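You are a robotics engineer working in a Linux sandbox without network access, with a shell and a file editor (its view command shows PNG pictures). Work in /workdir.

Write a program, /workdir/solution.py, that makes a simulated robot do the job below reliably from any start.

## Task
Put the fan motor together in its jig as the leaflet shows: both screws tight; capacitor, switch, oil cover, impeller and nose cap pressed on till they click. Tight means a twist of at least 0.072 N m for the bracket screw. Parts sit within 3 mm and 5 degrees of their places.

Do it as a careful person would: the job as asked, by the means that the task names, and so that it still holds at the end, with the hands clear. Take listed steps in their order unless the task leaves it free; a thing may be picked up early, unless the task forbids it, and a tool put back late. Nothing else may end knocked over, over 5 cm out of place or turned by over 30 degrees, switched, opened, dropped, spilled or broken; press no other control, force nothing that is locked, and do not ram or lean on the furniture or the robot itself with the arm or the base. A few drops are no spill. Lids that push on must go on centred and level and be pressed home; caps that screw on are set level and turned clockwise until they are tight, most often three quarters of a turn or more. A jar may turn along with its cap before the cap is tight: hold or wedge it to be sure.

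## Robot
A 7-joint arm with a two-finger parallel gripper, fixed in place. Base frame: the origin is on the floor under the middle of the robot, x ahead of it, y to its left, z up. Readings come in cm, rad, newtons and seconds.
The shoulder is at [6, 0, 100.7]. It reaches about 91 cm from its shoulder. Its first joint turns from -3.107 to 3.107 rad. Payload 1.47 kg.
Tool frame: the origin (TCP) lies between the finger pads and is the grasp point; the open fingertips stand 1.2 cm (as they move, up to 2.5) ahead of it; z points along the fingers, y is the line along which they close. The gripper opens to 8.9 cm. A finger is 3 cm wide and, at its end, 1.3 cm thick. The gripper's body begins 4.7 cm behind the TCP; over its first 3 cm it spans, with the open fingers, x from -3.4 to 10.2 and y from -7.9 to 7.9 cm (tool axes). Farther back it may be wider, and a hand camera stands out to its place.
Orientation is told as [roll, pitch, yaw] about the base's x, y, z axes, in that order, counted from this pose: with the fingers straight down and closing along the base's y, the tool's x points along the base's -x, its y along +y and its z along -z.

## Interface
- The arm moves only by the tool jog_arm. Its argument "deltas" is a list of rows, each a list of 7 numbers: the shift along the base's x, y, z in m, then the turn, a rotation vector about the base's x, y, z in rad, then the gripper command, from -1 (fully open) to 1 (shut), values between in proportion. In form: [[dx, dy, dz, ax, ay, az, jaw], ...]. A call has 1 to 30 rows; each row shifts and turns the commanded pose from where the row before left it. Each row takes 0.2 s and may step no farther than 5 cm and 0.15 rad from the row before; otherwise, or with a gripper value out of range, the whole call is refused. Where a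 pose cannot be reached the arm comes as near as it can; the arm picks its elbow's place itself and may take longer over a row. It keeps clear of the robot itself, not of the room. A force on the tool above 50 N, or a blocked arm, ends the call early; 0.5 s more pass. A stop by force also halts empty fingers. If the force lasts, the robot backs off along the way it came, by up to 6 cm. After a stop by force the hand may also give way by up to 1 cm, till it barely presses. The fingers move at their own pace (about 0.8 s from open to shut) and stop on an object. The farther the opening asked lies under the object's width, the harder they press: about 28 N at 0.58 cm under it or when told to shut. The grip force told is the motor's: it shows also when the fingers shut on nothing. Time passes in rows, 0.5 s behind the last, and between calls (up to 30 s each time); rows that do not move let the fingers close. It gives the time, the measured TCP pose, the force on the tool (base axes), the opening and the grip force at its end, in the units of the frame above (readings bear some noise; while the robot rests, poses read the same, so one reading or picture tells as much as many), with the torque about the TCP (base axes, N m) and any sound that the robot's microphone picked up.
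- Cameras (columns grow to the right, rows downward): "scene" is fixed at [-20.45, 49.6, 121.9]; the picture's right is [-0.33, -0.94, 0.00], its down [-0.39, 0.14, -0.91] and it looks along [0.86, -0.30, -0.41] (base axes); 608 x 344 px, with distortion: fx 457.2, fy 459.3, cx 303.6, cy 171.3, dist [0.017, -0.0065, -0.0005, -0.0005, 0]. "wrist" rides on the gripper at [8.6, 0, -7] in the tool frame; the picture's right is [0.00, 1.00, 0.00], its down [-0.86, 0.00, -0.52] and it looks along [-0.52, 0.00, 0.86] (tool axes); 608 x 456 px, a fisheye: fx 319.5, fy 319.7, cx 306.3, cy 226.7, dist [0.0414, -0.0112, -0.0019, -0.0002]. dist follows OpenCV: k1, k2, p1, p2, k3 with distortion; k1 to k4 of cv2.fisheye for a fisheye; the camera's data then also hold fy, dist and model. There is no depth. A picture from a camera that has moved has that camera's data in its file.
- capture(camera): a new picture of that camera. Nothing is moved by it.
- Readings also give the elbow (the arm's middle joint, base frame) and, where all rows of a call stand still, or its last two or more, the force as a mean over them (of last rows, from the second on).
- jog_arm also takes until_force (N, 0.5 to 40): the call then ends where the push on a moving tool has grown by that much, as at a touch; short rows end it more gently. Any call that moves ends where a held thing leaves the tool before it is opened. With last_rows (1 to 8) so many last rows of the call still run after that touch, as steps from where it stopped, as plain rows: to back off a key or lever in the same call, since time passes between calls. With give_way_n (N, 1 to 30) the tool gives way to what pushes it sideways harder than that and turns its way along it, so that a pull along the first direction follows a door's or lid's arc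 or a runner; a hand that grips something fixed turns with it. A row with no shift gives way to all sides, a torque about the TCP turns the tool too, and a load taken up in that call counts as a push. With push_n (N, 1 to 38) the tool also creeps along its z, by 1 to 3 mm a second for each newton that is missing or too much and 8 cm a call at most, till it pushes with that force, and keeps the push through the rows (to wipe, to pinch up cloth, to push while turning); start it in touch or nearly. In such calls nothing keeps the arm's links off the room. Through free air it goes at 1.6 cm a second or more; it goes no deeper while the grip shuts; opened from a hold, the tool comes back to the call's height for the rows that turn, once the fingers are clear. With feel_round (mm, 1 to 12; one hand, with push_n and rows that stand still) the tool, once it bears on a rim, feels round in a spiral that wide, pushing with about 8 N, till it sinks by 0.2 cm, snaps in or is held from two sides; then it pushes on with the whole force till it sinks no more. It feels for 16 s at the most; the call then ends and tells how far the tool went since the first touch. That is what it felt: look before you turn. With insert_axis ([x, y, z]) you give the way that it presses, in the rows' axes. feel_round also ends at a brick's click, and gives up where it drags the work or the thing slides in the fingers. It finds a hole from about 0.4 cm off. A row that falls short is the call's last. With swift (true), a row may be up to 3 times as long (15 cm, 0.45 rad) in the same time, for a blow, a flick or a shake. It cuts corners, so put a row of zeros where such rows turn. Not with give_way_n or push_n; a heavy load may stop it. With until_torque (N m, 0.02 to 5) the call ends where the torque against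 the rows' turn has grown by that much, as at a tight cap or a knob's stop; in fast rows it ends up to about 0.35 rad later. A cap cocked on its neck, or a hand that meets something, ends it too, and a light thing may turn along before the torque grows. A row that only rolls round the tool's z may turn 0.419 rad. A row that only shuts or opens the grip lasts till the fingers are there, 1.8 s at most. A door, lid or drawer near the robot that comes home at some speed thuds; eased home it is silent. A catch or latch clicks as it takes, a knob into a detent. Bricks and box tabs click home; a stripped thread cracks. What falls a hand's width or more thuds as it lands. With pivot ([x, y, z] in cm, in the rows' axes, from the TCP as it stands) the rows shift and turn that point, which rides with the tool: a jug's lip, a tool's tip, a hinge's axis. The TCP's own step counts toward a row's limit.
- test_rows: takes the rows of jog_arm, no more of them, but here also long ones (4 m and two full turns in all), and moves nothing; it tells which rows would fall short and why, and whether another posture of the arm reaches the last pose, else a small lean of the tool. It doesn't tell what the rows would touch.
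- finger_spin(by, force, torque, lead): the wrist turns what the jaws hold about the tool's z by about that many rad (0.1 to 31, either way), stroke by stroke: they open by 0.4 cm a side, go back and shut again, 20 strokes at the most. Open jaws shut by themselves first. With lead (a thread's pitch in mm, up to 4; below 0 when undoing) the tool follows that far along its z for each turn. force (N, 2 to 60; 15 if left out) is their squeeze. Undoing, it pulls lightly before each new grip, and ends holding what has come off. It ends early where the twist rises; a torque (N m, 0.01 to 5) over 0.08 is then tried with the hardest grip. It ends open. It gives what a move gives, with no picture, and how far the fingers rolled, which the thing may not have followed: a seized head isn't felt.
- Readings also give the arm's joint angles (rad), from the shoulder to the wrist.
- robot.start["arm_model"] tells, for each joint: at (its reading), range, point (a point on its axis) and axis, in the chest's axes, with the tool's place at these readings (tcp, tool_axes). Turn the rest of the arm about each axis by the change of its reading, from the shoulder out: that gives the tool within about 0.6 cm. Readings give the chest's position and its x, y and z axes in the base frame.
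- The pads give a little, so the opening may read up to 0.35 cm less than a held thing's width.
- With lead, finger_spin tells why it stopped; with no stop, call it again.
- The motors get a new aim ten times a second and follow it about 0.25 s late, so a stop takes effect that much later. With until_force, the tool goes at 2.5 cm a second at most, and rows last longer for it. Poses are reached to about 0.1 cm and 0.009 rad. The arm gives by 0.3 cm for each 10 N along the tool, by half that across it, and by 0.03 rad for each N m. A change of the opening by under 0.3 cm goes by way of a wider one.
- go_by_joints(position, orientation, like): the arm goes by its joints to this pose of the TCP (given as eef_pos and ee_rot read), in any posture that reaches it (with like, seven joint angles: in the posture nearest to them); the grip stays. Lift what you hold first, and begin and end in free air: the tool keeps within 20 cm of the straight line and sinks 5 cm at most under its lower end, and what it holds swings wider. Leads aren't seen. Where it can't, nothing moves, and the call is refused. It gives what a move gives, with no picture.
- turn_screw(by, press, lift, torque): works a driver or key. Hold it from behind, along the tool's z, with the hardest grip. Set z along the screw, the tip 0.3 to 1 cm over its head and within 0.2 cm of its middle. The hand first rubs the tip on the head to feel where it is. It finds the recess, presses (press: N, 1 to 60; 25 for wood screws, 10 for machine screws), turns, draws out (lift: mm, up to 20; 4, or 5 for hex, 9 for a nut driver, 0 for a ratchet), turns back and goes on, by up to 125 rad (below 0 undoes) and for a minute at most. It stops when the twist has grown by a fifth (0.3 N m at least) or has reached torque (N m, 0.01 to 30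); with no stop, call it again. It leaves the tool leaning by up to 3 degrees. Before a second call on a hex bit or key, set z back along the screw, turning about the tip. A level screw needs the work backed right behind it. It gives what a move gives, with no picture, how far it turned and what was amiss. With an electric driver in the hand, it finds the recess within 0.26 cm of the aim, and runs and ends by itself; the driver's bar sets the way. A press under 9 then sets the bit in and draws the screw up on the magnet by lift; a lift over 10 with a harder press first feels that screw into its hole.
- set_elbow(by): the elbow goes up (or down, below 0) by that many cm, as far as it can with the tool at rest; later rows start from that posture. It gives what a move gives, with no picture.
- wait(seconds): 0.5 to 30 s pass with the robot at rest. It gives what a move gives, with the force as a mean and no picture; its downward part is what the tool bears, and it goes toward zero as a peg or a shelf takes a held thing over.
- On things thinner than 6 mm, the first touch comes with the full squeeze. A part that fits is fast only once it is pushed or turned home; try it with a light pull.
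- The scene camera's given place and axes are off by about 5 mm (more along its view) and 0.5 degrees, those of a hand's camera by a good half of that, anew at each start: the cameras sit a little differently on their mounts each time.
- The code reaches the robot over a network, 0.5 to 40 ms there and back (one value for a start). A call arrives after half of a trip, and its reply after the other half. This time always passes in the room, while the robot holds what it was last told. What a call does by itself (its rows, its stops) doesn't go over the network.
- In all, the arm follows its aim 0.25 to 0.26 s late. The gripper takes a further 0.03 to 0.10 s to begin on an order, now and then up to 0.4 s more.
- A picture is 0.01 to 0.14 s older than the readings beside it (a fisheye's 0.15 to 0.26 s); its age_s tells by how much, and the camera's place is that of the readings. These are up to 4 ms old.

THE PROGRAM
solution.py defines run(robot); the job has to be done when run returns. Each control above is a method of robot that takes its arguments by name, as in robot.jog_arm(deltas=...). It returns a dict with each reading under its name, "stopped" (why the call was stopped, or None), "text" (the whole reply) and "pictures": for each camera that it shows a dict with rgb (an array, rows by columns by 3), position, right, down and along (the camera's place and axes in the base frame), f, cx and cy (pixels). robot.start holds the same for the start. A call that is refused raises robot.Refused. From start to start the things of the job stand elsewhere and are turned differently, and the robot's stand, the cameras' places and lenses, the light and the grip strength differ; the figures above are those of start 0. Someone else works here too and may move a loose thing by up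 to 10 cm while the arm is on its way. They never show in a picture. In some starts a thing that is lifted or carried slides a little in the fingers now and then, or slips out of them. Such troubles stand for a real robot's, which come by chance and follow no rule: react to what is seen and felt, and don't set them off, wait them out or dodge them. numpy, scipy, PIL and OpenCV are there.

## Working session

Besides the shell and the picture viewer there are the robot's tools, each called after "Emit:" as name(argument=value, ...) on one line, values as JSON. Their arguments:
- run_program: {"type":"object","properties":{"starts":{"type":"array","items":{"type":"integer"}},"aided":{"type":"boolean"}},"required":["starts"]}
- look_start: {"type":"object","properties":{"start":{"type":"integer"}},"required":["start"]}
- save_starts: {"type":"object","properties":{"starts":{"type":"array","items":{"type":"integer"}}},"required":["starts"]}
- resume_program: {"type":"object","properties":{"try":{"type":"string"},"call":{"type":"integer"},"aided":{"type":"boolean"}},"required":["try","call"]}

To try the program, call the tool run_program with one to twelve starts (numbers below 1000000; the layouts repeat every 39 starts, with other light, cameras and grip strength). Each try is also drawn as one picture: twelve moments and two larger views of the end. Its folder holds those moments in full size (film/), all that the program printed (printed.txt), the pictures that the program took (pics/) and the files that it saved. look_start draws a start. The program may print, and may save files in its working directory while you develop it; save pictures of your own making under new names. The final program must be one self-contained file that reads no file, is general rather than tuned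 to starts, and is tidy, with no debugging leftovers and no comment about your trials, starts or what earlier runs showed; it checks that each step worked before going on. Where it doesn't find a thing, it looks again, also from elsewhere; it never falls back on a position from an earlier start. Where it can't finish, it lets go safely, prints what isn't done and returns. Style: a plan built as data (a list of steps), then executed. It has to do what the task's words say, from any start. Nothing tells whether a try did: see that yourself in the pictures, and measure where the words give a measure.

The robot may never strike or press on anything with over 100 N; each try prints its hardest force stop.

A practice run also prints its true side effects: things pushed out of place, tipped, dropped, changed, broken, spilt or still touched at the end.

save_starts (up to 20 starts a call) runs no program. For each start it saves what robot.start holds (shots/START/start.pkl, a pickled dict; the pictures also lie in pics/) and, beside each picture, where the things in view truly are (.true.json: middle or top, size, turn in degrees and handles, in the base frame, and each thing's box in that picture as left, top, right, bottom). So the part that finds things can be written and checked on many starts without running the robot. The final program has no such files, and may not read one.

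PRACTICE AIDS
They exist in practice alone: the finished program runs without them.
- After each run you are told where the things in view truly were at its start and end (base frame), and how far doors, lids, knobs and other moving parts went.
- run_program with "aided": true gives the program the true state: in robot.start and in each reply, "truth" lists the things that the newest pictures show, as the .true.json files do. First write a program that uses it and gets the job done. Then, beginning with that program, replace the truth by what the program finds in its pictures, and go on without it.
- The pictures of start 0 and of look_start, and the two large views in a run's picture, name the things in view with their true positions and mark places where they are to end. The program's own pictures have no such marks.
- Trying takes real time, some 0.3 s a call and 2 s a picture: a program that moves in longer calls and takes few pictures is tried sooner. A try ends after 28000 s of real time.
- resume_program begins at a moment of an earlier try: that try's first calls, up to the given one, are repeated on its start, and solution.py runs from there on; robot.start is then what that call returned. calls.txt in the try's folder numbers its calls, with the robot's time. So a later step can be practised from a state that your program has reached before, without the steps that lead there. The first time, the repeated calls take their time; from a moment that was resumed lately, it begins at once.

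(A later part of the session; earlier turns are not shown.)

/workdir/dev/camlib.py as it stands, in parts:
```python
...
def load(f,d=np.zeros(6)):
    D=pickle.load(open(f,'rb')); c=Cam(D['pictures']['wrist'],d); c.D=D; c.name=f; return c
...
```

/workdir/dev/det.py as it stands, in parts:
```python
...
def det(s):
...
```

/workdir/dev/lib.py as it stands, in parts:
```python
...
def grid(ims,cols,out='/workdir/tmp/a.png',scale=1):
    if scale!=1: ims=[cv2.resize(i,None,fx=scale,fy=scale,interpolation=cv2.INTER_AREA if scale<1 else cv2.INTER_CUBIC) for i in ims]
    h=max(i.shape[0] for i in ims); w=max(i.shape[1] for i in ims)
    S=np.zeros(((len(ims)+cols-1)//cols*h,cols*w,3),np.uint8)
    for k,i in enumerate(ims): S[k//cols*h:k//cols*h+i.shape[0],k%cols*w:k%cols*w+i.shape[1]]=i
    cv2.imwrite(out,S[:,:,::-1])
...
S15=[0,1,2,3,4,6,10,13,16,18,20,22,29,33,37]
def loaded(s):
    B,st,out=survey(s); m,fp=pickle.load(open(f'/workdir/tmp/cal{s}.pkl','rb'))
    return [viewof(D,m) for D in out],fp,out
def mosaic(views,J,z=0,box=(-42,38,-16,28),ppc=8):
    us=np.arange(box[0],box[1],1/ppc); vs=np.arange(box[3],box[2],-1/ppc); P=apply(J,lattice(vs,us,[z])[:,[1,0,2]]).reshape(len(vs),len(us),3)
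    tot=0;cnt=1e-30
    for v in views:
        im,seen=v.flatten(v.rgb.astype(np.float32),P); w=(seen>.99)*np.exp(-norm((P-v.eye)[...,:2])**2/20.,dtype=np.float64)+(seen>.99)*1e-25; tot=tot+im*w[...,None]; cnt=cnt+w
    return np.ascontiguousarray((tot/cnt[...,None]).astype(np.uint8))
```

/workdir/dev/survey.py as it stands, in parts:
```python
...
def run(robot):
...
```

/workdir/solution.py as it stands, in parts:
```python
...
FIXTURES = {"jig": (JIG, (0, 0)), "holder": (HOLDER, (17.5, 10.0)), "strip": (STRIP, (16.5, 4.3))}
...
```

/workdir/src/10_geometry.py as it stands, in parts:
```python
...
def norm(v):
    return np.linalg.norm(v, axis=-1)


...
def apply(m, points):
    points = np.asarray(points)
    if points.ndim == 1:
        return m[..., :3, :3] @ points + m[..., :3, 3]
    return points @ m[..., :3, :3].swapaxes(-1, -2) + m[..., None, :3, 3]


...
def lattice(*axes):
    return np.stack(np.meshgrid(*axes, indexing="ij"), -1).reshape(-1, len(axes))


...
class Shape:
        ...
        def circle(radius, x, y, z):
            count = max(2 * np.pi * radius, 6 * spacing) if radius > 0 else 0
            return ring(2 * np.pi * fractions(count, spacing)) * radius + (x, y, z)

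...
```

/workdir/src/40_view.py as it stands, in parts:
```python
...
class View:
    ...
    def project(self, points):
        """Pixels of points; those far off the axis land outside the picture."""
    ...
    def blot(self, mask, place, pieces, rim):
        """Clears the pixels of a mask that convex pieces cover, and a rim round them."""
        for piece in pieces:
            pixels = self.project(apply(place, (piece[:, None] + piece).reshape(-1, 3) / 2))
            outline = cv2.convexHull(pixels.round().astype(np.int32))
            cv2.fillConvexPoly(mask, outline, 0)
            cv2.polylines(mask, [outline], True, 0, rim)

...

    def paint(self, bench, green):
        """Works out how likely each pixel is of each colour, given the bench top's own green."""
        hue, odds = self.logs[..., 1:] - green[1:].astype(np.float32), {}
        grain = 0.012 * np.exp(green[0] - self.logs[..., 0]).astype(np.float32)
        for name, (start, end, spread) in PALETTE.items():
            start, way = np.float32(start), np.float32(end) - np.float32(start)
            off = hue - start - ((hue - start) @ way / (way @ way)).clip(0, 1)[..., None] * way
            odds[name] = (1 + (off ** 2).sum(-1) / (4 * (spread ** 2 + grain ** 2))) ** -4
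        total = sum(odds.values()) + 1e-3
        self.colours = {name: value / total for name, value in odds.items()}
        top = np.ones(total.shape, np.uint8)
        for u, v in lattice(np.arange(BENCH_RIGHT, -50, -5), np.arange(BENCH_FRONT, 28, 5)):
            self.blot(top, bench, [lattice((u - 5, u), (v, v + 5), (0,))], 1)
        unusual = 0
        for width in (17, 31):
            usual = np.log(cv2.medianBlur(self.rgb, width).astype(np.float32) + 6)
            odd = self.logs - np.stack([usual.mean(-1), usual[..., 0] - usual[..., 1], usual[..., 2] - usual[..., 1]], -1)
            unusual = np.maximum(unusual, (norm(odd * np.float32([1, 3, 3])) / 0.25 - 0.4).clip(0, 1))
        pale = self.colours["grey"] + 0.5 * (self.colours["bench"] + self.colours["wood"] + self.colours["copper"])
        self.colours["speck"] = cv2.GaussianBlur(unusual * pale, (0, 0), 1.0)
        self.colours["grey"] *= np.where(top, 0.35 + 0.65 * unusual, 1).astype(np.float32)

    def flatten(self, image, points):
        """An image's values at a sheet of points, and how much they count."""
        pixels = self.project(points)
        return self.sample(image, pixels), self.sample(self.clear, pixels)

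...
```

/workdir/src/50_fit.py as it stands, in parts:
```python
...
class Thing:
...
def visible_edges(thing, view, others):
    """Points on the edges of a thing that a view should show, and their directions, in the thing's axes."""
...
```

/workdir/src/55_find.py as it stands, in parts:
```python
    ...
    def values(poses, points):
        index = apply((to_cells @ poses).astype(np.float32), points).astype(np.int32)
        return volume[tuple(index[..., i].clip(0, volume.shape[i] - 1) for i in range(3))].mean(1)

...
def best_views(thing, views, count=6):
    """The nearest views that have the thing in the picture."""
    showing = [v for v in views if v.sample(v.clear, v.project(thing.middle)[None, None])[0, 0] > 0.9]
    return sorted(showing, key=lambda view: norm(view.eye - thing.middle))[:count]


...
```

```bash
cd /workdir; cat src/50_fit.py src/55_find.py; for f in dev/lib.py dev/cal.py dev/det.py dev/survey.py; do echo "#### $f"; cat $f; done
```

```text
# ---------------------------------------------------------------- fitting shapes to pictures

@dataclass(eq=False)
class Thing:
    name: str
    kind: Kind
    pose: np.ndarray = None

    @property
    def middle(self):
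        return apply(self.pose, self.kind.middle)


def visible_edges(thing, view, others):
    """Points on the edges of a thing that a view should show, and their directions, in the thing's axes."""
    distance = norm(thing.middle - view.eye)
    spacing = next((s for s in (0.12, 0.2, 0.35) if s > distance / 110 * min(2, 0.6 + thing.kind.size / 5)), 0.6)
    points, tangents, out = thing.kind.shape.edges(apply(inverse(thing.pose), view.eye), spacing)
    placed = apply(thing.pose, points + 0.03 * out)
    kept = view.unhidden(placed, [other for other in others if other is not thing])
    return points[kept], tangents[kept]


def pulls(place, edges, view, reach):
    """Edge points in the room, their offsets in the picture, the offsets' weights and slopes."""
    points = apply(place, edges[0])
    offset, weight, slope = view.nearest_edges(points, edges[1] @ place[:3, :3].T, reach)
    weight *= np.where(points[:, 2] < TABLE + 0.1, 0.25, 1) / (1 + (2 * offset / reach) ** 2)
    return points, offset, weight, slope


def fit(things, views, others, slack, reaches=(4, 3, 2, 1.5, 1, 1), axes=np.eye(3)):
    """Moves things together till their edges lie on those in the views. The slack tells how far they may
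    be off along and about the axes. Returns the share of their edges that the views bear out."""
    about, moved = things[0].middle, np.zeros(6)
    basis = np.kron(np.eye(2), axes)
    stiffness = np.diag(1 / np.maximum(slack, 1e-4) ** 2)
    found = shown = 0
    for round_, reach in enumerate(reaches):
        if round_ % 3 == 0:
            seen = [(thing, view, visible_edges(thing, view, others)) for thing in things for view in views]
        normal, pull, found, shown = stiffness.copy(), -stiffness @ moved, 0, 0
        for thing, view, edges in seen:
            if len(edges[0]):
                points, offset, weight, slope = pulls(thing.pose, edges, view, reach)
                rows = np.c_[slope, np.cross(points - about, slope)] @ basis
                normal += rows.T @ (rows * weight[:, None]) / reach ** 2
                pull += rows.T @ (weight * offset) / reach ** 2
                found += weight.sum()
                shown += np.where(points[:, 2] < TABLE + 0.1, 0.25, 1).sum()
        step = np.linalg.solve(normal, pull)
        moved += step
        for thing in things:
            thing.pose = nudged(thing.pose, basis @ step, about)
        about = about + axes @ step[:3]
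    return found / (shown + 5)


def calibrate(fixtures, views, others, mount, reaches):
    """Fits the fixtures and the camera's place on its mount together. Returns that place."""
    size = 6 + 3 * len(fixtures)
    for reach in reaches:
        normal, pull = np.eye(size) * 10, np.zeros(size)
        for view, (index, thing) in product(views, enumerate(fixtures)):
            edges = visible_edges(thing, view, others)
            if len(edges[0]) and norm(thing.middle - view.eye) < 45:
                points, offset, weight, slope = pulls(thing.pose, edges, view, reach)
                rows, axes = np.zeros((len(points), size)), view.pose[:3, :3]
                rows[:, :6] = -np.c_[slope @ axes, np.cross(points - view.eye, slope) @ axes]
                rows[:, 6 + 3 * index:9 + 3 * index] = np.c_[slope[:, :2], np.cross(points - thing.middle, slope)[:, 2]]
                normal += rows.T @ (rows * weight[:, None])
                pull += rows.T @ (weight * offset)
        step = np.linalg.solve(normal, pull)
        mount = mount @ pose(step[:3], turn(step[3:6]))
        for view in views:
            view.pose = view.told @ mount
        for thing, (x, y, yaw) in zip(fixtures, step[6:].reshape(-1, 3)):
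            thing.pose = nudged(thing.pose, np.array([x, y, 0, 0, 0, yaw]), thing.middle)
    return mount


def find_bench(views, middle, half, cell, yaws):
    """Where the wooden fixtures stand on the green bench, near a place: the jig's pose and how well it fits."""
    def sheet(extent):
        steps = np.arange(-extent, extent + cell / 2, cell)
        return lattice(steps, steps, [0]).reshape(len(steps), len(steps), 3)

    maps = []
    for height in (1.2, 0):
        total, count = 0, 1e-3
        for view in views:
            logs, seen = view.flatten(view.logs, sheet(half + 36) + (*middle[:2], TABLE + height))
            red, blue = logs[..., 1], logs[..., 2]
            if height:
                match = ((red - blue - 0.35) / 0.2).clip(0, 1) * ((red - 0.05) / 0.1).clip(0, 1)
            else:
                match = ((-red - blue - 0.1) / 0.1).clip(0, 1) * (-red / 0.05).clip(0, 1)
            total, count = total + seen * (2 * match - 1), count + seen
        maps.append((total / count).astype(np.float32))
    found = []
    for yaw in yaws:
        u, v, _ = (sheet(36) @ turn(yaw * EZ)).transpose(2, 0, 1)
        off = np.min([np.maximum(np.abs(u - x) - kind.shape.boxes[0, 0, 1], np.abs(v - y) - kind.shape.boxes[0, 1, 1])
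                      for kind, (x, y) in FIXTURES.values()], 0)
        beyond, near = np.maximum(u - 30, -11 - v), (u > -25) & (v < 22)
        patterns = [(off < 0, (off > 0.5) & (off < 4)), (near & (beyond < 0) & (off > 1), near & (beyond > 0) & (beyond < 6))]
        score = sum(cv2.matchTemplate(image, (yes / yes.sum() - no / no.sum()).astype(np.float32), cv2.TM_CCORR)
                    for image, (yes, no) in zip(maps, patterns))
        place = np.array(np.unravel_index(score.argmax(), score.shape)) * cell - half + middle[:2]
        found.append((pose((*place, TABLE), yaw=yaw), score.max()))
    return max(found, key=lambda entry: entry[1])


# ---------------------------------------------------------------- finding things

def colour_volume(kind, views, known, bench, area):
    """How much the views agree on a kind's colours in the cells over an area (u0, u1, v0, v1) of the bench."""
    cell = np.array([0.2, 0.2, max(0.25, (min(2 * kind.size, 9) + 2.5) / 16)])
    corner = np.array([area[0], area[2], cell[2] / 2])
    coarse = np.ceil([(area[1] - area[0]) / 0.8, (area[3] - area[2]) / 0.8]).astype(int)
    sheet = lattice(np.arange(coarse[0]) * 0.8 + 0.3, np.arange(coarse[1]) * 0.8 + 0.3, [0]).reshape(*coarse, 3) + corner
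    total = np.zeros((16, 4 * coarse[0], 4 * coarse[1], 2), np.float32)
    for view in views:
        unexplained = view.clear.copy()
        for thing in known:
            shape = thing.kind.shape
            details = shape if thing.kind.colours else Shape(rods=[*shape.rods, *[(*b[:3], b[4], b[4]) for b in shape.bores]])
            view.blot(unexplained, thing.pose, details.pieces, 3)
        own = sum(view.colours[name] for name in kind.colours)
        weight = unexplained * (0.35 + 0.65 * (own + view.colours["bench"]).clip(0, 1))
        image = np.dstack([own * weight, weight + 0.15 * (view.clear - unexplained)])
        for level, layer in enumerate(total):
            points = apply(bench, sheet + EZ * level * cell[2])
            near = cv2.resize((30 / norm(points - view.eye)).astype(np.float32) ** 2, None, fx=4, fy=4)
            layer += view.sample(image, cv2.resize(view.project(points).astype(np.float32), None, fx=4, fy=4)) * near[..., None]
    volume = np.pad(np.moveaxis(total[..., 0] / (total[..., 1] + 0.15), 0, 2) ** 2, 1)
    return volume, pose(-corner / cell + 1.5, np.diag(1 / cell)) @ inverse(bench)


def likely_poses(kind, volume, to_cells, ground, chance, count):
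    """Poses in which a thing, resting on the ground, fills a coloured blob of the volume."""
    inside, outside = kind.probes

    def values(poses, points):
        index = apply((to_cells @ poses).astype(np.float32), points).astype(np.int32)
        return volume[tuple(index[..., i].clip(0, volume.shape[i] - 1) for i in range(3))].mean(1)

    def judged(axes, places):
        poses = pose(places - axes @ kind.middle, axes)
        poses[:, 2, 3] -= ground.headroom(poses, inside * 0.9 + kind.middle * 0.1) - 0.04 * kind.size
        return poses, values(poses, inside) - 0.8 * values(poses, outside)

    draws = 6000
    weights = volume.ravel().astype(float) ** 3 + 1e-12
    cells = np.transpose(np.unravel_index(chance.choice(volume.size, draws, p=weights / weights.sum()), volume.shape))
    rests = np.array([shortest_turn(down, -EZ) for down in kind.downs])
    leans = chance.normal(0, 0.4, (draws, 3)) * (chance.random((draws, 1)) < 0.25)
    axes = turn(np.outer(chance.uniform(0, 2 * np.pi, draws), EZ) + leans) @ rests[chance.integers(len(rests), size=draws)]
    offsets = (axes @ (chance.choice(inside, draws) - kind.middle)[..., None])[..., 0]
    poses, scores = judged(axes, apply(inverse(to_cells), cells + 0.5) - offsets * chance.random((draws, 1)) ** 0.3)
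    for spread, keep in ((1, 60), (0.7, 50), (0.5, 40), (0.3, 30), (0.2, 30)):
        best = distinct(kind, poses, scores, keep)
        poses, scores, brood = poses[best], scores[best], np.repeat(poses[best], 24, 0)
        twists = chance.normal(0, 0.25 * spread, (len(brood), 3))
        twists[::2, :2] = 0
        shifts = chance.normal(0, spread * (0.15 + 0.08 * kind.size), (len(brood), 3))
        young, their = judged(turn(twists) @ brood[:, :3, :3], apply(brood, kind.middle) + shifts)
        poses, scores = np.r_[poses, young], np.r_[scores, their]
    best = distinct(kind, poses, scores, count)
    return poses[best][scores[best] > 0.4 * scores.max()]


def distinct(kind, poses, scores, count):
    """The best poses that differ from each other, and only a few from any one place."""
    middles, left, chosen = apply(poses, kind.middle), scores.copy(), []
    crowd = np.zeros(len(poses))
    while len(chosen) < count and left.max() > -1:
        best = left.argmax()
        chosen.append(best)
        away = norm(middles - middles[best])
        alike = np.abs(poses[:, :3, 2] @ poses[best, :3, 2]) > 0.93
        if kind.folds:
            alike &= np.abs(poses[:, :3, 0] @ poses[best, :3, 0]) > 0.93
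        crowd += away < kind.size
        left[(alike & (away < 0.3 + 0.25 * kind.size)) | (crowd >= max(3, count / 4))] = -9
    return np.array(chosen)


def colour_match(thing, views, others):
    """How well the colours in the views bear out a thing."""
    def share(points, names):
        total = count = 1e-3
        for view in views:
            shown = points[view.unhidden(points, [o for o in others if o is not thing])]
            if len(shown):
                values, clear = view.flatten(sum(view.colours[name] for name in names), shown[None])
                total, count = total + (values * clear).sum(), count + clear.sum()
        return total / count

    kind = thing.kind
    body = share(apply(thing.pose, kind.probes[0] * 0.9 + kind.middle * 0.1), kind.colours)
    marks = [share(apply(thing.pose, [spot]), [name]) for spot, name in kind.marks]
    return body if not marks else 0.6 * body + 0.4 * np.mean(marks)


def best_views(thing, views, count=6):
    """The nearest views that have the thing in the picture."""
    showing = [v for v in views if v.sample(v.clear, v.project(thing.middle)[None, None])[0, 0] > 0.9]
    return sorted(showing, key=lambda view: norm(view.eye - thing.middle))[:count]


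def rested(thing, ground):
    """The thing's pose made exact if it lies flat on a level face, else None."""
    kind, down = thing.kind, -thing.pose[2, :3]
    spins = np.arange(0, 360, 360 // kind.folds) * DEG if kind.folds else [np.arctan2(down[0], -down[1])]
    downs = [turn(EZ * spin) @ unit(d) for d in kind.downs for spin in spins]
    downs += [-d for d in downs if kind.reversible]
    nearest = max(downs, key=lambda d: d @ down)
    if nearest @ down < np.cos(0.06 + 0.12 / kind.size):
        return None
    flat = nudged(thing.pose, np.r_[0, 0, 0, turn_between(np.eye(3), shortest_turn(thing.pose[:3, :3] @ nearest, -EZ))],
                  thing.middle)
    lowest = apply(flat, kind.shape.skin(0.1))[:, 2].min()
    level = TABLE + ground.height_at(thing.middle)
    level = min((TABLE, level), key=lambda z: abs(z - lowest))
    return shifted(flat, EZ * (level - lowest)) if abs(level - lowest) < 0.3 else None


def settle(thing, views, others, ground, reaches=(3, 2, 2, 1.5, 1, 1)):
    """Fits a loose thing to the views, flat on its support where they allow it. Returns how well it fits."""
    views = best_views(thing, views)
    share = fit([thing], views, others, (0.5, 0.5, 0.3, 0.25, 0.25, 0.3), reaches)
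    flat = Thing(thing.name, thing.kind, rested(thing, ground))
    if flat.pose is not None:
        flat_share = fit([flat], views, [o for o in others if o is not thing], (0.5, 0.5, 0, 0, 0, 0.3), (1.5, 1, 1))
        if flat_share > 0.9 * share:
            thing.pose, share = flat.pose, max(flat_share, share) + 0.04
    return share * colour_match(thing, views, others) ** 0.5


def find(name, kind, views, known, ground, area, chance):
    """The candidates for a thing in an area of the bench, the best first, with how well they fit."""
    volume, to_cells = colour_volume(kind, views, known, ground.bench, area)
    found = []
    for place in likely_poses(kind, volume, to_cells, ground, chance, 12 if kind is SCREW else 6):
        centred, variants = place @ pose(kind.middle), [np.eye(3)]
        if not kind.reversible:
            variants.append(turn(np.pi * EY))
        if kind.folds == 1:
            variants = [np.eye(3), turn(np.pi * EZ)]
        if kind is SWITCH:
            variants += [turn(np.pi / 2 * EY), turn(-np.pi / 2 * EY)]
        for variant in variants:
            thing = Thing(name, kind, centred @ pose(axes=variant) @ pose(-kind.middle))
            score = settle(thing, views, known, ground)
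            sunk = ground.headroom(thing.pose, kind.probes[0] * 0.7 + kind.middle * 0.3)
            found.append((score * (1 if -0.3 < sunk < 0.4 + 0.3 * kind.size else 0.5), thing))
    return sorted(found, key=lambda entry: -entry[0])
#### dev/lib.py
import glob,pickle,sys,time,os,json
for _f in sorted(glob.glob('/workdir/src/*.py')): exec(compile(open(_f).read(),_f,'exec'))
np.set_printoptions(suppress=True,precision=3,linewidth=200)
def grid(ims,cols,out='/workdir/tmp/a.png',scale=1):
    if scale!=1: ims=[cv2.resize(i,None,fx=scale,fy=scale,interpolation=cv2.INTER_AREA if scale<1 else cv2.INTER_CUBIC) for i in ims]
    h=max(i.shape[0] for i in ims); w=max(i.shape[1] for i in ims)
    S=np.zeros(((len(ims)+cols-1)//cols*h,cols*w,3),np.uint8)
    for k,i in enumerate(ims): S[k//cols*h:k//cols*h+i.shape[0],k%cols*w:k%cols*w+i.shape[1]]=i
    cv2.imwrite(out,S[:,:,::-1])
def toolof(D): return pose(D['eef_pos'],Rotation.from_euler('xyz',D['ee_rot']).as_matrix()@Arm.READINGS)
def viewof(D,mount=np.eye(4)): return View(D['pictures']['wrist'],toolof(D),D['gripper_width'],mount)
def survey(s): return pickle.load(open(sorted(glob.glob(f'/workdir/runs/*_start{s}/survey.pkl'))[-1],'rb'))
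S15=[0,1,2,3,4,6,10,13,16,18,20,22,29,33,37]
def loaded(s):
    B,st,out=survey(s); m,fp=pickle.load(open(f'/workdir/tmp/cal{s}.pkl','rb'))
    return [viewof(D,m) for D in out],fp,out
def mosaic(views,J,z=0,box=(-42,38,-16,28),ppc=8):
    us=np.arange(box[0],box[1],1/ppc); vs=np.arange(box[3],box[2],-1/ppc); P=apply(J,lattice(vs,us,[z])[:,[1,0,2]]).reshape(len(vs),len(us),3)
    tot=0;cnt=1e-30
    for v in views:
        im,seen=v.flatten(v.rgb.astype(np.float32),P); w=(seen>.99)*np.exp(-norm((P-v.eye)[...,:2])**2/20.,dtype=np.float64)+(seen>.99)*1e-25; tot=tot+im*w[...,None]; cnt=cnt+w
    return np.ascontiguousarray((tot/cnt[...,None]).astype(np.uint8))
#### dev/cal.py
exec(open('/workdir/dev/lib.py').read())
def cal(s):
    B,st,out=survey(s); t0=time.time()
    b0,sc0=find_bench([View(st['pictures']['scene'])],np.zeros(2),85,1.,np.arange(-180,180,3)*DEG)
    views=[viewof(D) for D in out]; t1=time.time()
    b,sc=find_bench(views,b0[:2,3],6,.4,heading(b0)+np.arange(-9,9.1,1.5)*DEG); t2=time.time()
    fx=[Thing(n,k,b@pose((*p,0))) for n,(k,p) in FIXTURES.items()]
    for f in fx: fit([f],views,fx,(1,1,0,0,0,.1),(8,6,6,4,4,3))
    m=calibrate(fx,views,fx,np.eye(4),(4,3,3,2,2,1.5,1,1))
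    q=[fit([f],views,fx,(1,1,0,0,0,.1),(1,)) for f in fx]; J=inverse(fx[0].pose)
    print(s,'%.2f %.2f'%(sc0,sc),(J@b0)[:2,3].round(1),'%.1f'%(heading(J@b0)/DEG),(J@b)[:2,3].round(1),'yaw %.1f'%(heading(fx[0].pose)/DEG),[(*(J@f.pose)[:2,3].round(2).tolist(),round(float(heading(J@f.pose)/DEG),1)) for f in fx[1:]],m[:3,3].round(2),(turn_between(np.eye(4),m)/DEG).round(2),np.round(q,2),'%.1f %.1f %.1f'%(t1-t0,t2-t1,time.time()-t2))
    pickle.dump((m,[f.pose for f in fx]),open(f'/workdir/tmp/cal{s}.pkl','wb'))
if __name__=='__main__':
    for s in sys.argv[1:]: cal(int(s))
#### dev/det.py
exec(open('/workdir/dev/lib.py').read())
TN={'foot bracket':'motor foot bracket','stator':'wound stator','spacer':'shaft spacer','top bracket':'motor top bracket','first screw':'bracket screw','second screw':'bracket screw','impeller':'fan impeller','capacitor':'run capacitor','switch':'speed switch','screwdriver':'green cross screwdriver'}
def painted(s):
    views,fp,out=loaded(s); J=fp[0]
    G=apply(J,lattice(np.arange(-28,29,1.),np.arange(-10,23,1.),[0]))[None]
    green=np.median(np.concatenate([l[0][c[0]>.99] for l,c in (v.flatten(v.logs,G) for v in views)]),0)
    for v in views: v.paint(J,green)
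    return views,fp,out
def det(s):
    t0=time.time(); views,fp,out=painted(s); J=fp[0]
    known=[Thing(n,k,p) for (n,(k,_)),p in zip(FIXTURES.items(),fp)]; T=[t for D in out for t in D['truth']]; line=[]; ch=np.random.default_rng(1)
    for n,k in LOOSE.items():
        ground=Relief(J).adding([x for x in known if not x.kind.colours or x.kind is SCREWDRIVER])
        f=find(n,k,views,known,ground,(-33,32.5,-14,27),ch); sc,th=f[0]; known.append(th)
        sk=k.shape.skin(.1); c=apply(th.pose,(sk.min(0)+sk.max(0))/2); t=min([t for t in T if t['name']==TN.get(n,n)],key=lambda t:norm(t['centre']-c))
        e=norm(t['centre']-c); tilt=np.arccos(th.pose[2,2].clip(-1,1))/DEG; tilt=min(tilt,180-tilt) if k.reversible else tilt
        far=max([x for x,o in f if norm(o.middle-th.middle)>1.5]+[0]); alt=max([x for x,o in f if norm(o.middle-th.middle)<1.5 and (abs if k.reversible else float)(o.pose[:3,2]@th.pose[:3,2])<.8]+[0])
        bad=(e>.25 or abs(tilt-t['tilt'])>8) and k is not SCREWDRIVER or e>1
        line.append('%s %.0f/%.0f/%.0f'%(n[:4],100*sc,100*alt,100*far)+(' [BAD e%.1f t%.0f vs %d]'%(e,tilt,t['tilt']) if bad else ''))
    print(s,'%.0fs'%(time.time()-t0),' '.join(line),flush=True)
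    pickle.dump([(x.name,x.pose) for x in known],open(f'/workdir/tmp/det{s}.pkl','wb'))
if __name__=='__main__':
    for s in sys.argv[1:]: det(int(s))
#### dev/survey.py

import pickle
exec(open('/workdir/tmp/fb.py').read().split("if __name__")[0].replace("def find","def fb_find"),FB:={})
def run(robot):
    arm=Arm(robot); b,sec=FB['fb_find'](FB['Cam'](robot.start['pictures']['scene'])); B=pose([b[1],b[2],74],yaw=b[3]); out=[]
    H,T,D=lattice(np.arange(24)*15*DEG,np.array([0,15,30,40,50,60])*DEG,[1,1.15,1.35]).T
    def safe(tools,q):
        P=apply(inverse(B),np.concatenate([apply(tools,hand_points(8.85)[::5]),arm.chain.link_points(q)],1))
        return ((P[...,2]>12.5)&(P[...,0]<np.where(P[...,1]<-2,27.5,31))&(P[...,1]<20+.7*P[...,2])&((P[...,0]>-27)|(P[...,2]>15))).all(1)
    def view(target,dist,bearing,tilt):
        R=aimed(H,T); ray=R@LENS[:3,:3]@unit([0,-.2,1]); tools=pose(apply(B,target)-ray*(dist*D)[:,None]-R@LENS[:3,3],R)
        q,ok=arm.chain.solve(tools); ok&=safe(tools,q)
        cost=np.abs(wrap(H-bearing-b[3]))+2*np.abs(T-tilt)+3*(D-1)+100*~ok
        for i in np.argsort(cost)[:30]:
            if not ok[i]: break
            path=np.linspace(arm.joints,q[i],20)[3:]
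            if not safe(arm.chain.forward(path)[0],path).all():
                up=pose(apply(B,[0,-3,28]),aimed(b[3]+90*DEG,0.)); qu,_=arm.chain.solve(up[None]); path=np.linspace(qu[0],q[i],20)
                if not safe(arm.chain.forward(path)[0],path).all(): continue
                arm.swing(up,qu[0])
            s=arm.swing(tools[i],q[i]); p=arm.robot.wait(seconds=.5); arm.reply=p; c=robot.capture(camera='wrist')
            out.append({**p,**c}); out[-1]['like']=q[i]
            if s: print(s)
            return
        print('no view',target)
    for u,v in ((-21,-2),(-7,-2),(7,-2),(21,-2),(21,15),(7,15),(-7,15),(-21,15)): view([u,v,0],28,90*DEG,20*DEG)
    view([3,3,1],25,180*DEG,0); view([14,5,1],25,0,10*DEG); view([3,3,1],25,90*DEG,50*DEG)
    pickle.dump((B,robot.start,out),open('survey.pkl','wb'))
```

```bash
cd /workdir; cat > dev/show.py <<'EOF'
exec(open('/workdir/dev/det.py').read().split("if __name__")[0])
def overlay(th,views,others,n=4,size=150,extra=()):
    ims=[]
    for v in best_views(th,views,n):
        c=v.project(th.middle); r=int(max(18,1.5*th.kind.size*320/norm(th.middle-v.eye))); k=size/(2*r)
        M=np.array([[k,0,size/2-k*c[0]],[0,k,size/2-k*c[1]]]); im=cv2.warpAffine(v.rgb,M,(size,size),flags=cv2.INTER_CUBIC); raw=im.copy()
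        for t,col in [(th,(255,0,255))]+[(e,(0,255,255)) for e in extra]:
            P=visible_edges(t,v,[o for o in others if o.name!=t.name])[0]
            for p in v.project(apply(t.pose,P))@M[:,:2].T+M[:,2]: cv2.circle(im,tuple(p.round().astype(int).tolist()),0,col,-1)
        ims.append(np.r_[raw,im])
    while len(ims)<n: ims.append(np.zeros((2*size,size,3),np.uint8))
    return ims
def knownof(s):
    K={**LOOSE,**{n:k for n,(k,_) in FIXTURES.items()}}
    return [Thing(n,K[n],p) for n,p in pickle.load(open(f'/workdir/tmp/det{s}.pkl','rb'))]
if __name__=='__main__':
    ims=[]
    for a in sys.argv[1:]:
        s,*names=a.split(':'); s=int(s); views,fp,out=loaded(s); known=knownof(s)
        for n in names: ims+=overlay([t for t in known if t.name.startswith(n)][0],views,known)
    grid(ims,8)
EOF
python dev/show.py 3:stator:flanged:capa:screwd 37:stator:flanged:rotor:capa
```

```text
(no output)
```

View /workdir/tmp/a.png

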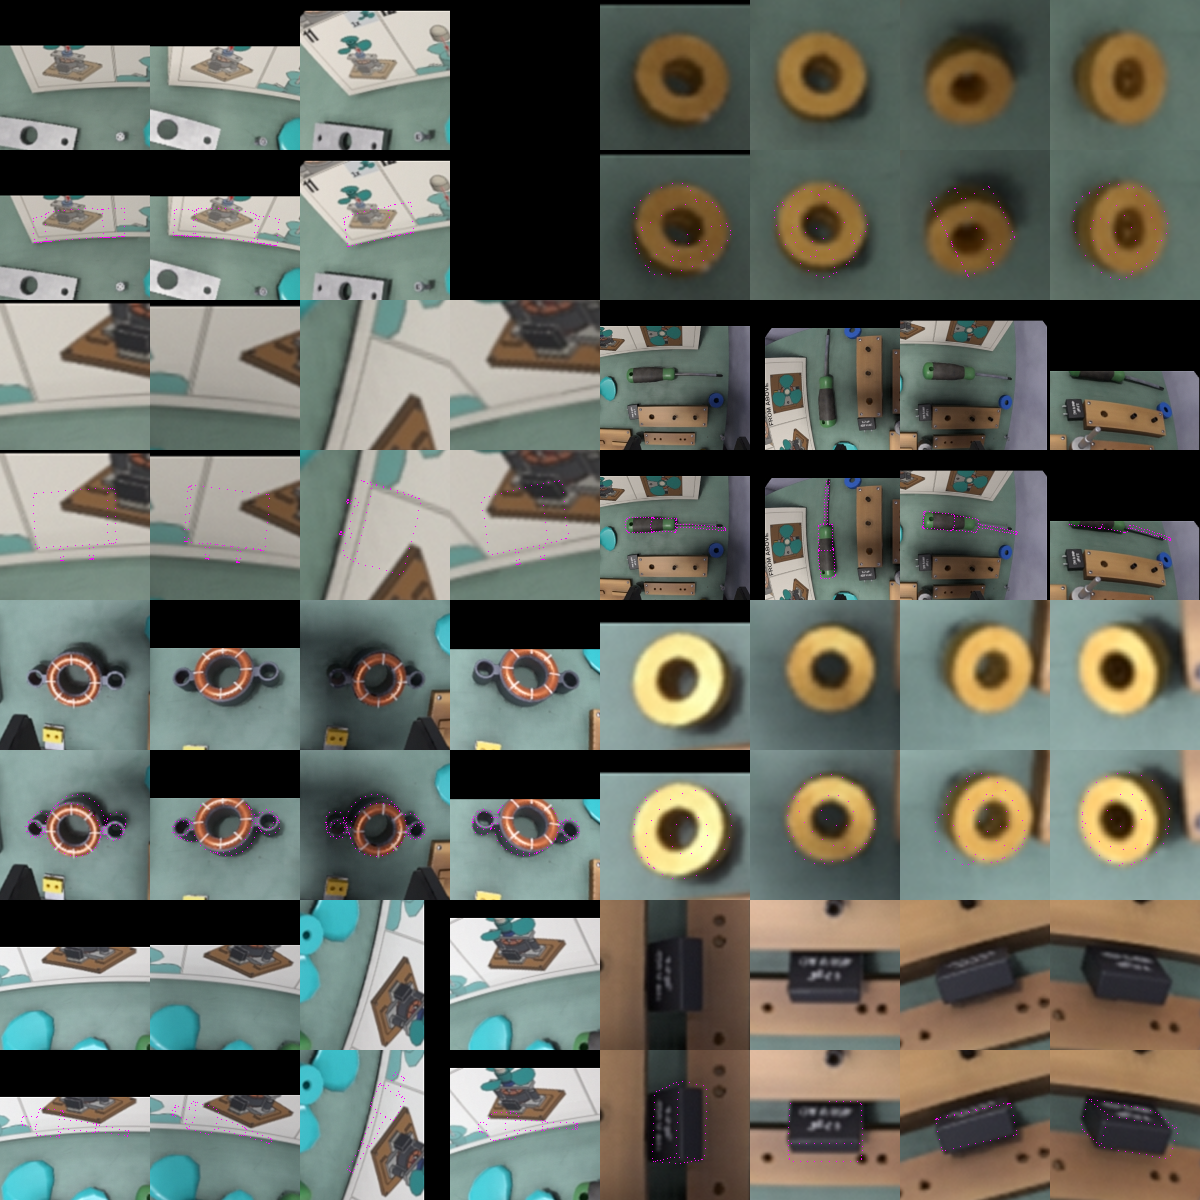

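```bash
cd /workdir; cat > tmp/t1.py <<'EOF'
exec(open('/workdir/dev/det.py').read().split("if __name__")[0])
import collections
# tilt statistics per kind over all layouts
st=collections.defaultdict(list)
for s in range(39):
    seen={}
    for f in glob.glob(f'/workdir/shots/{s}/pics/*.true.json'):
        d=json.load(open(f)); d=d if isinstance(d,list) else d.get('things',d)
        for t in d: seen[(t['name'],tuple(np.round(t['centre'],0)))]=t
    for t in seen.values():
        if t.get('tilt',0)>2 and not (t['name'] in('run capacitor','speed switch') and abs(t['tilt']-90)<3): st[t['name']].append((s,t['tilt'],round(t['centre'][2]-74,1)))
for k,v in st.items(): print(k,v)
print(t)
EOF
python tmp/t1.py; python - <<'EOF'
exec(open('/workdir/dev/det.py').read().split("if __name__")[0])
import cProfile,pstats
cProfile.run('det(0)','/workdir/tmp/prof'); pstats.Stats('/workdir/tmp/prof').sort_stats('cumtime').print_stats(22)
EOF
```

```text
rotor [(1, 90, 1.3), (4, 83, 1.8), (16, 86, 1.6)]
bracket screw [(6, 81, 0.3)]
speed switch [(6, 76, 1.0), (16, 66, 1.1), (18, 11, 1.6), (22, 30, 1.7)]
run capacitor [(29, 101, 1.0), (37, 41, 1.3)]
{'name': 'yellow link bar', 'centre': [60.0, 33.5, 74.8], 'size': [8.5, 1.6, 1.7], 'yaw': -90.0, 'tilt': 0, 'foot_top_z': [74.0, 75.7], 'box': [23, 303, 93, 344]}
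0 58s impe 74/18/9 [BAD e1.4 t0 vs 0] oil  72/69/15 spac 39/37/0 [BAD e0.2 t27 vs 0] foot 53/0/13 scre 33/5/15 stat 29/0/12 [BAD e0.2 t13 vs 0] top  72/70/14 roto 51/11/12 swit 53/36/23 flan 74/30/23 plai 70/23/0 capa 54/36/14 nose 66/43/25 firs 54/42/48 seco 48/41/38
Mon Dec 21 13:11:27 2026    /workdir/tmp/prof

         8591799 function calls (8591753 primitive calls) in 57.786 seconds

   Ordered by: cumulative time
   List reduced from 397 to 22 due to restriction <22>

   ncalls  tottime  percall  cumtime  percall filename:lineno(function)
        1    0.000    0.000   57.786   57.786 {built-in method builtins.exec}
        1    0.010    0.010   57.786   57.786 <string>:1(<module>)
        1    0.006    0.006   57.776   57.776 <string>:9(det)
       15    0.020    0.001   52.024    3.468 /workdir/src/55_find.py:130(find)
      196    0.009    0.000   29.830    0.152 /workdir/src/55_find.py:118(settle)
      259    0.779    0.003   24.383    0.094 /workdir/src/50_fit.py:34(fit)
       15    2.892    0.193   15.293    1.020 /workdir/src/55_find.py:5(colour_volume)
     4298    0.684    0.000   11.750    0.003 /workdir/src/40_view.py:45(unhidden)
     2673    0.140    0.000   10.978    0.004 /workdir/src/50_fit.py:16(visible_edges)
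     8019    0.388    0.000   10.564    0.001 /workdir/src/50_fit.py:26(pulls)
     8019    2.570    0.000    9.988    0.001 /workdir/src/40_view.py:113(nearest_edges)
    32031    0.129    0.000    8.560    0.000 /workdir/src/40_view.py:34(sample)
    32031    8.066    0.000    8.066    0.000 {remap}
       15    0.763    0.051    6.798    0.453 /workdir/src/55_find.py:29(likely_poses)
        1    0.010    0.010    5.333    5.333 <string>:3(painted)
    51229    4.661    0.000    5.303    0.000 /workdir/src/40_view.py:21(project)
      196    0.008    0.000    5.121    0.026 /workdir/src/55_find.py:78(colour_match)
      280    0.057    0.000    5.103    0.018 /workdir/src/55_find.py:80(share)
       11    1.917    0.174    4.557    0.414 /workdir/src/40_view.py:86(paint)
       90    0.045    0.001    4.438    0.049 /workdir/src/55_find.py:37(judged)
    11262    2.033    0.000    4.280    0.000 /workdir/src/10_geometry.py:132(hides)
```

```bash
cd /workdir; python - <<'EOF'
import re
p='src/50_fit.py'; s=open(p).read()
s=s.replace('''            if height:
                match = ((red - blue - 0.35) / 0.2).clip(0, 1) * ((red - 0.05) / 0.1).clip(0, 1)
            else:
                match = ((-red - blue - 0.1) / 0.1).clip(0, 1) * (-red / 0.05).clip(0, 1)
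''','''            if height:
                match = ((red - blue - 0.35) / 0.2).clip(0, 1) * ((red - 0.05) / 0.1).clip(0, 1)
            else:
                match = ((-red - blue - 0.1) / 0.1).clip(0, 1) * (-red / 0.05).clip(0, 1)
''')
s+='''

def bench_green(views, bench):
    """The bench top's own brightness and hue in the views."""
    spots = apply(bench, lattice(np.arange(-28, 29), np.arange(-10, 23), [0]))[None]
    return np.median(np.concatenate([logs[clear > 0.99] for logs, clear in (v.flatten(v.logs, spots) for v in views)]), 0)


def find_leaflet(views, bench, green):
    """The line v = a + b u along which the leaflet's foot meets the bench."""
    lines = lattice(np.arange(20, 30, 0.1), np.arange(-0.12, 0.12, 0.005))
    u, gap = np.arange(-17, 22.0), np.array([-1.0, -0.6, -0.2, 0.2, 0.5])
    total = 0
    for view in views:
        v = (lines[:, :1] + lines[:, 1:] * u)[..., None] + gap
        spots = apply(bench, np.stack(np.broadcast_arrays(u[:, None], v, 0), -1).reshape(len(lines), -1, 3))
        logs, clear = view.flatten(view.logs, spots)
        paper = (norm(logs[..., 1:] - green[1:]) / 0.15).clip(0, 1).reshape(v.shape)
        total += ((paper[..., 3:].mean(-1) - paper[..., :3].mean(-1)) * clear.reshape(v.shape).min(-1)).sum(1)
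    return lines[total.argmax()]
'''
open(p,'w').write(s)
p='src/40_view.py'; s=open(p).read()
s=s.replace('''    def paint(self, bench, green):
        """Works out how likely each pixel is of each colour, given the bench top's own green."""''','''    def paint(self, bench, green, leaflet):
        """Works out how likely each pixel is of each colour, given the bench top's own green."""''')
s=s.replace('''        for u, v in lattice(np.arange(BENCH_RIGHT, -50, -5), np.arange(BENCH_FRONT, 28, 5)):
            self.blot(top, bench, [lattice((u - 5, u), (v, v + 5), (0,))], 1)
''','''        for u, row in lattice(np.arange(BENCH_RIGHT, -50, -5), range(8)):
            tile = lattice((u - 5, u), (row / 8, (row + 1) / 8), (0,))
            tile[:, 1] = BENCH_FRONT + tile[:, 1] * (leaflet[0] + leaflet[1] * tile[:, 0] - BENCH_FRONT)
            self.blot(top, bench, [tile], 1)
        self.beyond = top.astype(np.float32)
''')
s=s.replace('''        self.colours["grey"] *= np.where(top, 0.35 + 0.65 * unusual, 1).astype(np.float32)
''','''        self.colours["grey"] *= 1 - 0.55 * self.beyond * (1 - 0.6 * unusual)
''')
open(p,'w').write(s)
EOF
cat > tmp/t2.py <<'EOF'
exec(open('/workdir/dev/lib.py').read())
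ims=[]
for s in S15:
    views,fp,out=loaded(s); J=fp[0]; t=time.time(); g=bench_green(views,J); l=find_leaflet(views,J,g); print(s,g,l,round(time.time()-t,1))
    if s in (3,33,16,22):
        m=mosaic(views,J,box=(-42,38,18,30),ppc=12)
        for u in np.arange(-20,25,2.): cv2.circle(m,(int((u+42)*12),int((30-l[0]-l[1]*u)*12)),1,(255,0,0),-1)
        ims.append(m)
grid(ims,1)
EOF
python tmp/t2.py
```

```text
0 [ 4.953 -0.17  -0.023] [25.4    0.005] 4.8
1 [ 4.863 -0.156 -0.045] [26.2   -0.015] 4.4
2 [ 4.829 -0.136 -0.076] [26.     0.035] 5.7
3 [ 4.765 -0.148 -0.082] [24.7  -0.01] 4.5
4 [ 4.844 -0.139 -0.052] [25.4   0.01] 4.2
6 [ 4.867 -0.163 -0.091] [25.3   0.04] 5.9
10 [ 4.756 -0.151 -0.058] [26.2    0.025] 4.9
13 [ 4.933 -0.163 -0.041] [25.4  0. ] 4.5
16 [ 4.679 -0.127 -0.071] [25.5   0.01] 6.0
18 [ 4.855 -0.141 -0.062] [25.4    0.005] 4.4
20 [ 4.857 -0.187 -0.048] [25.3   0.03] 4.7
22 [ 4.962 -0.153 -0.025] [25.4    0.005] 4.6
29 [ 4.982 -0.089 -0.097] [26.   -0.02] 4.3
33 [ 4.841 -0.171 -0.065] [25.5  -0.03] 4.3
37 [ 4.886 -0.164 -0.03 ] [25.4  0. ] 6.3
```

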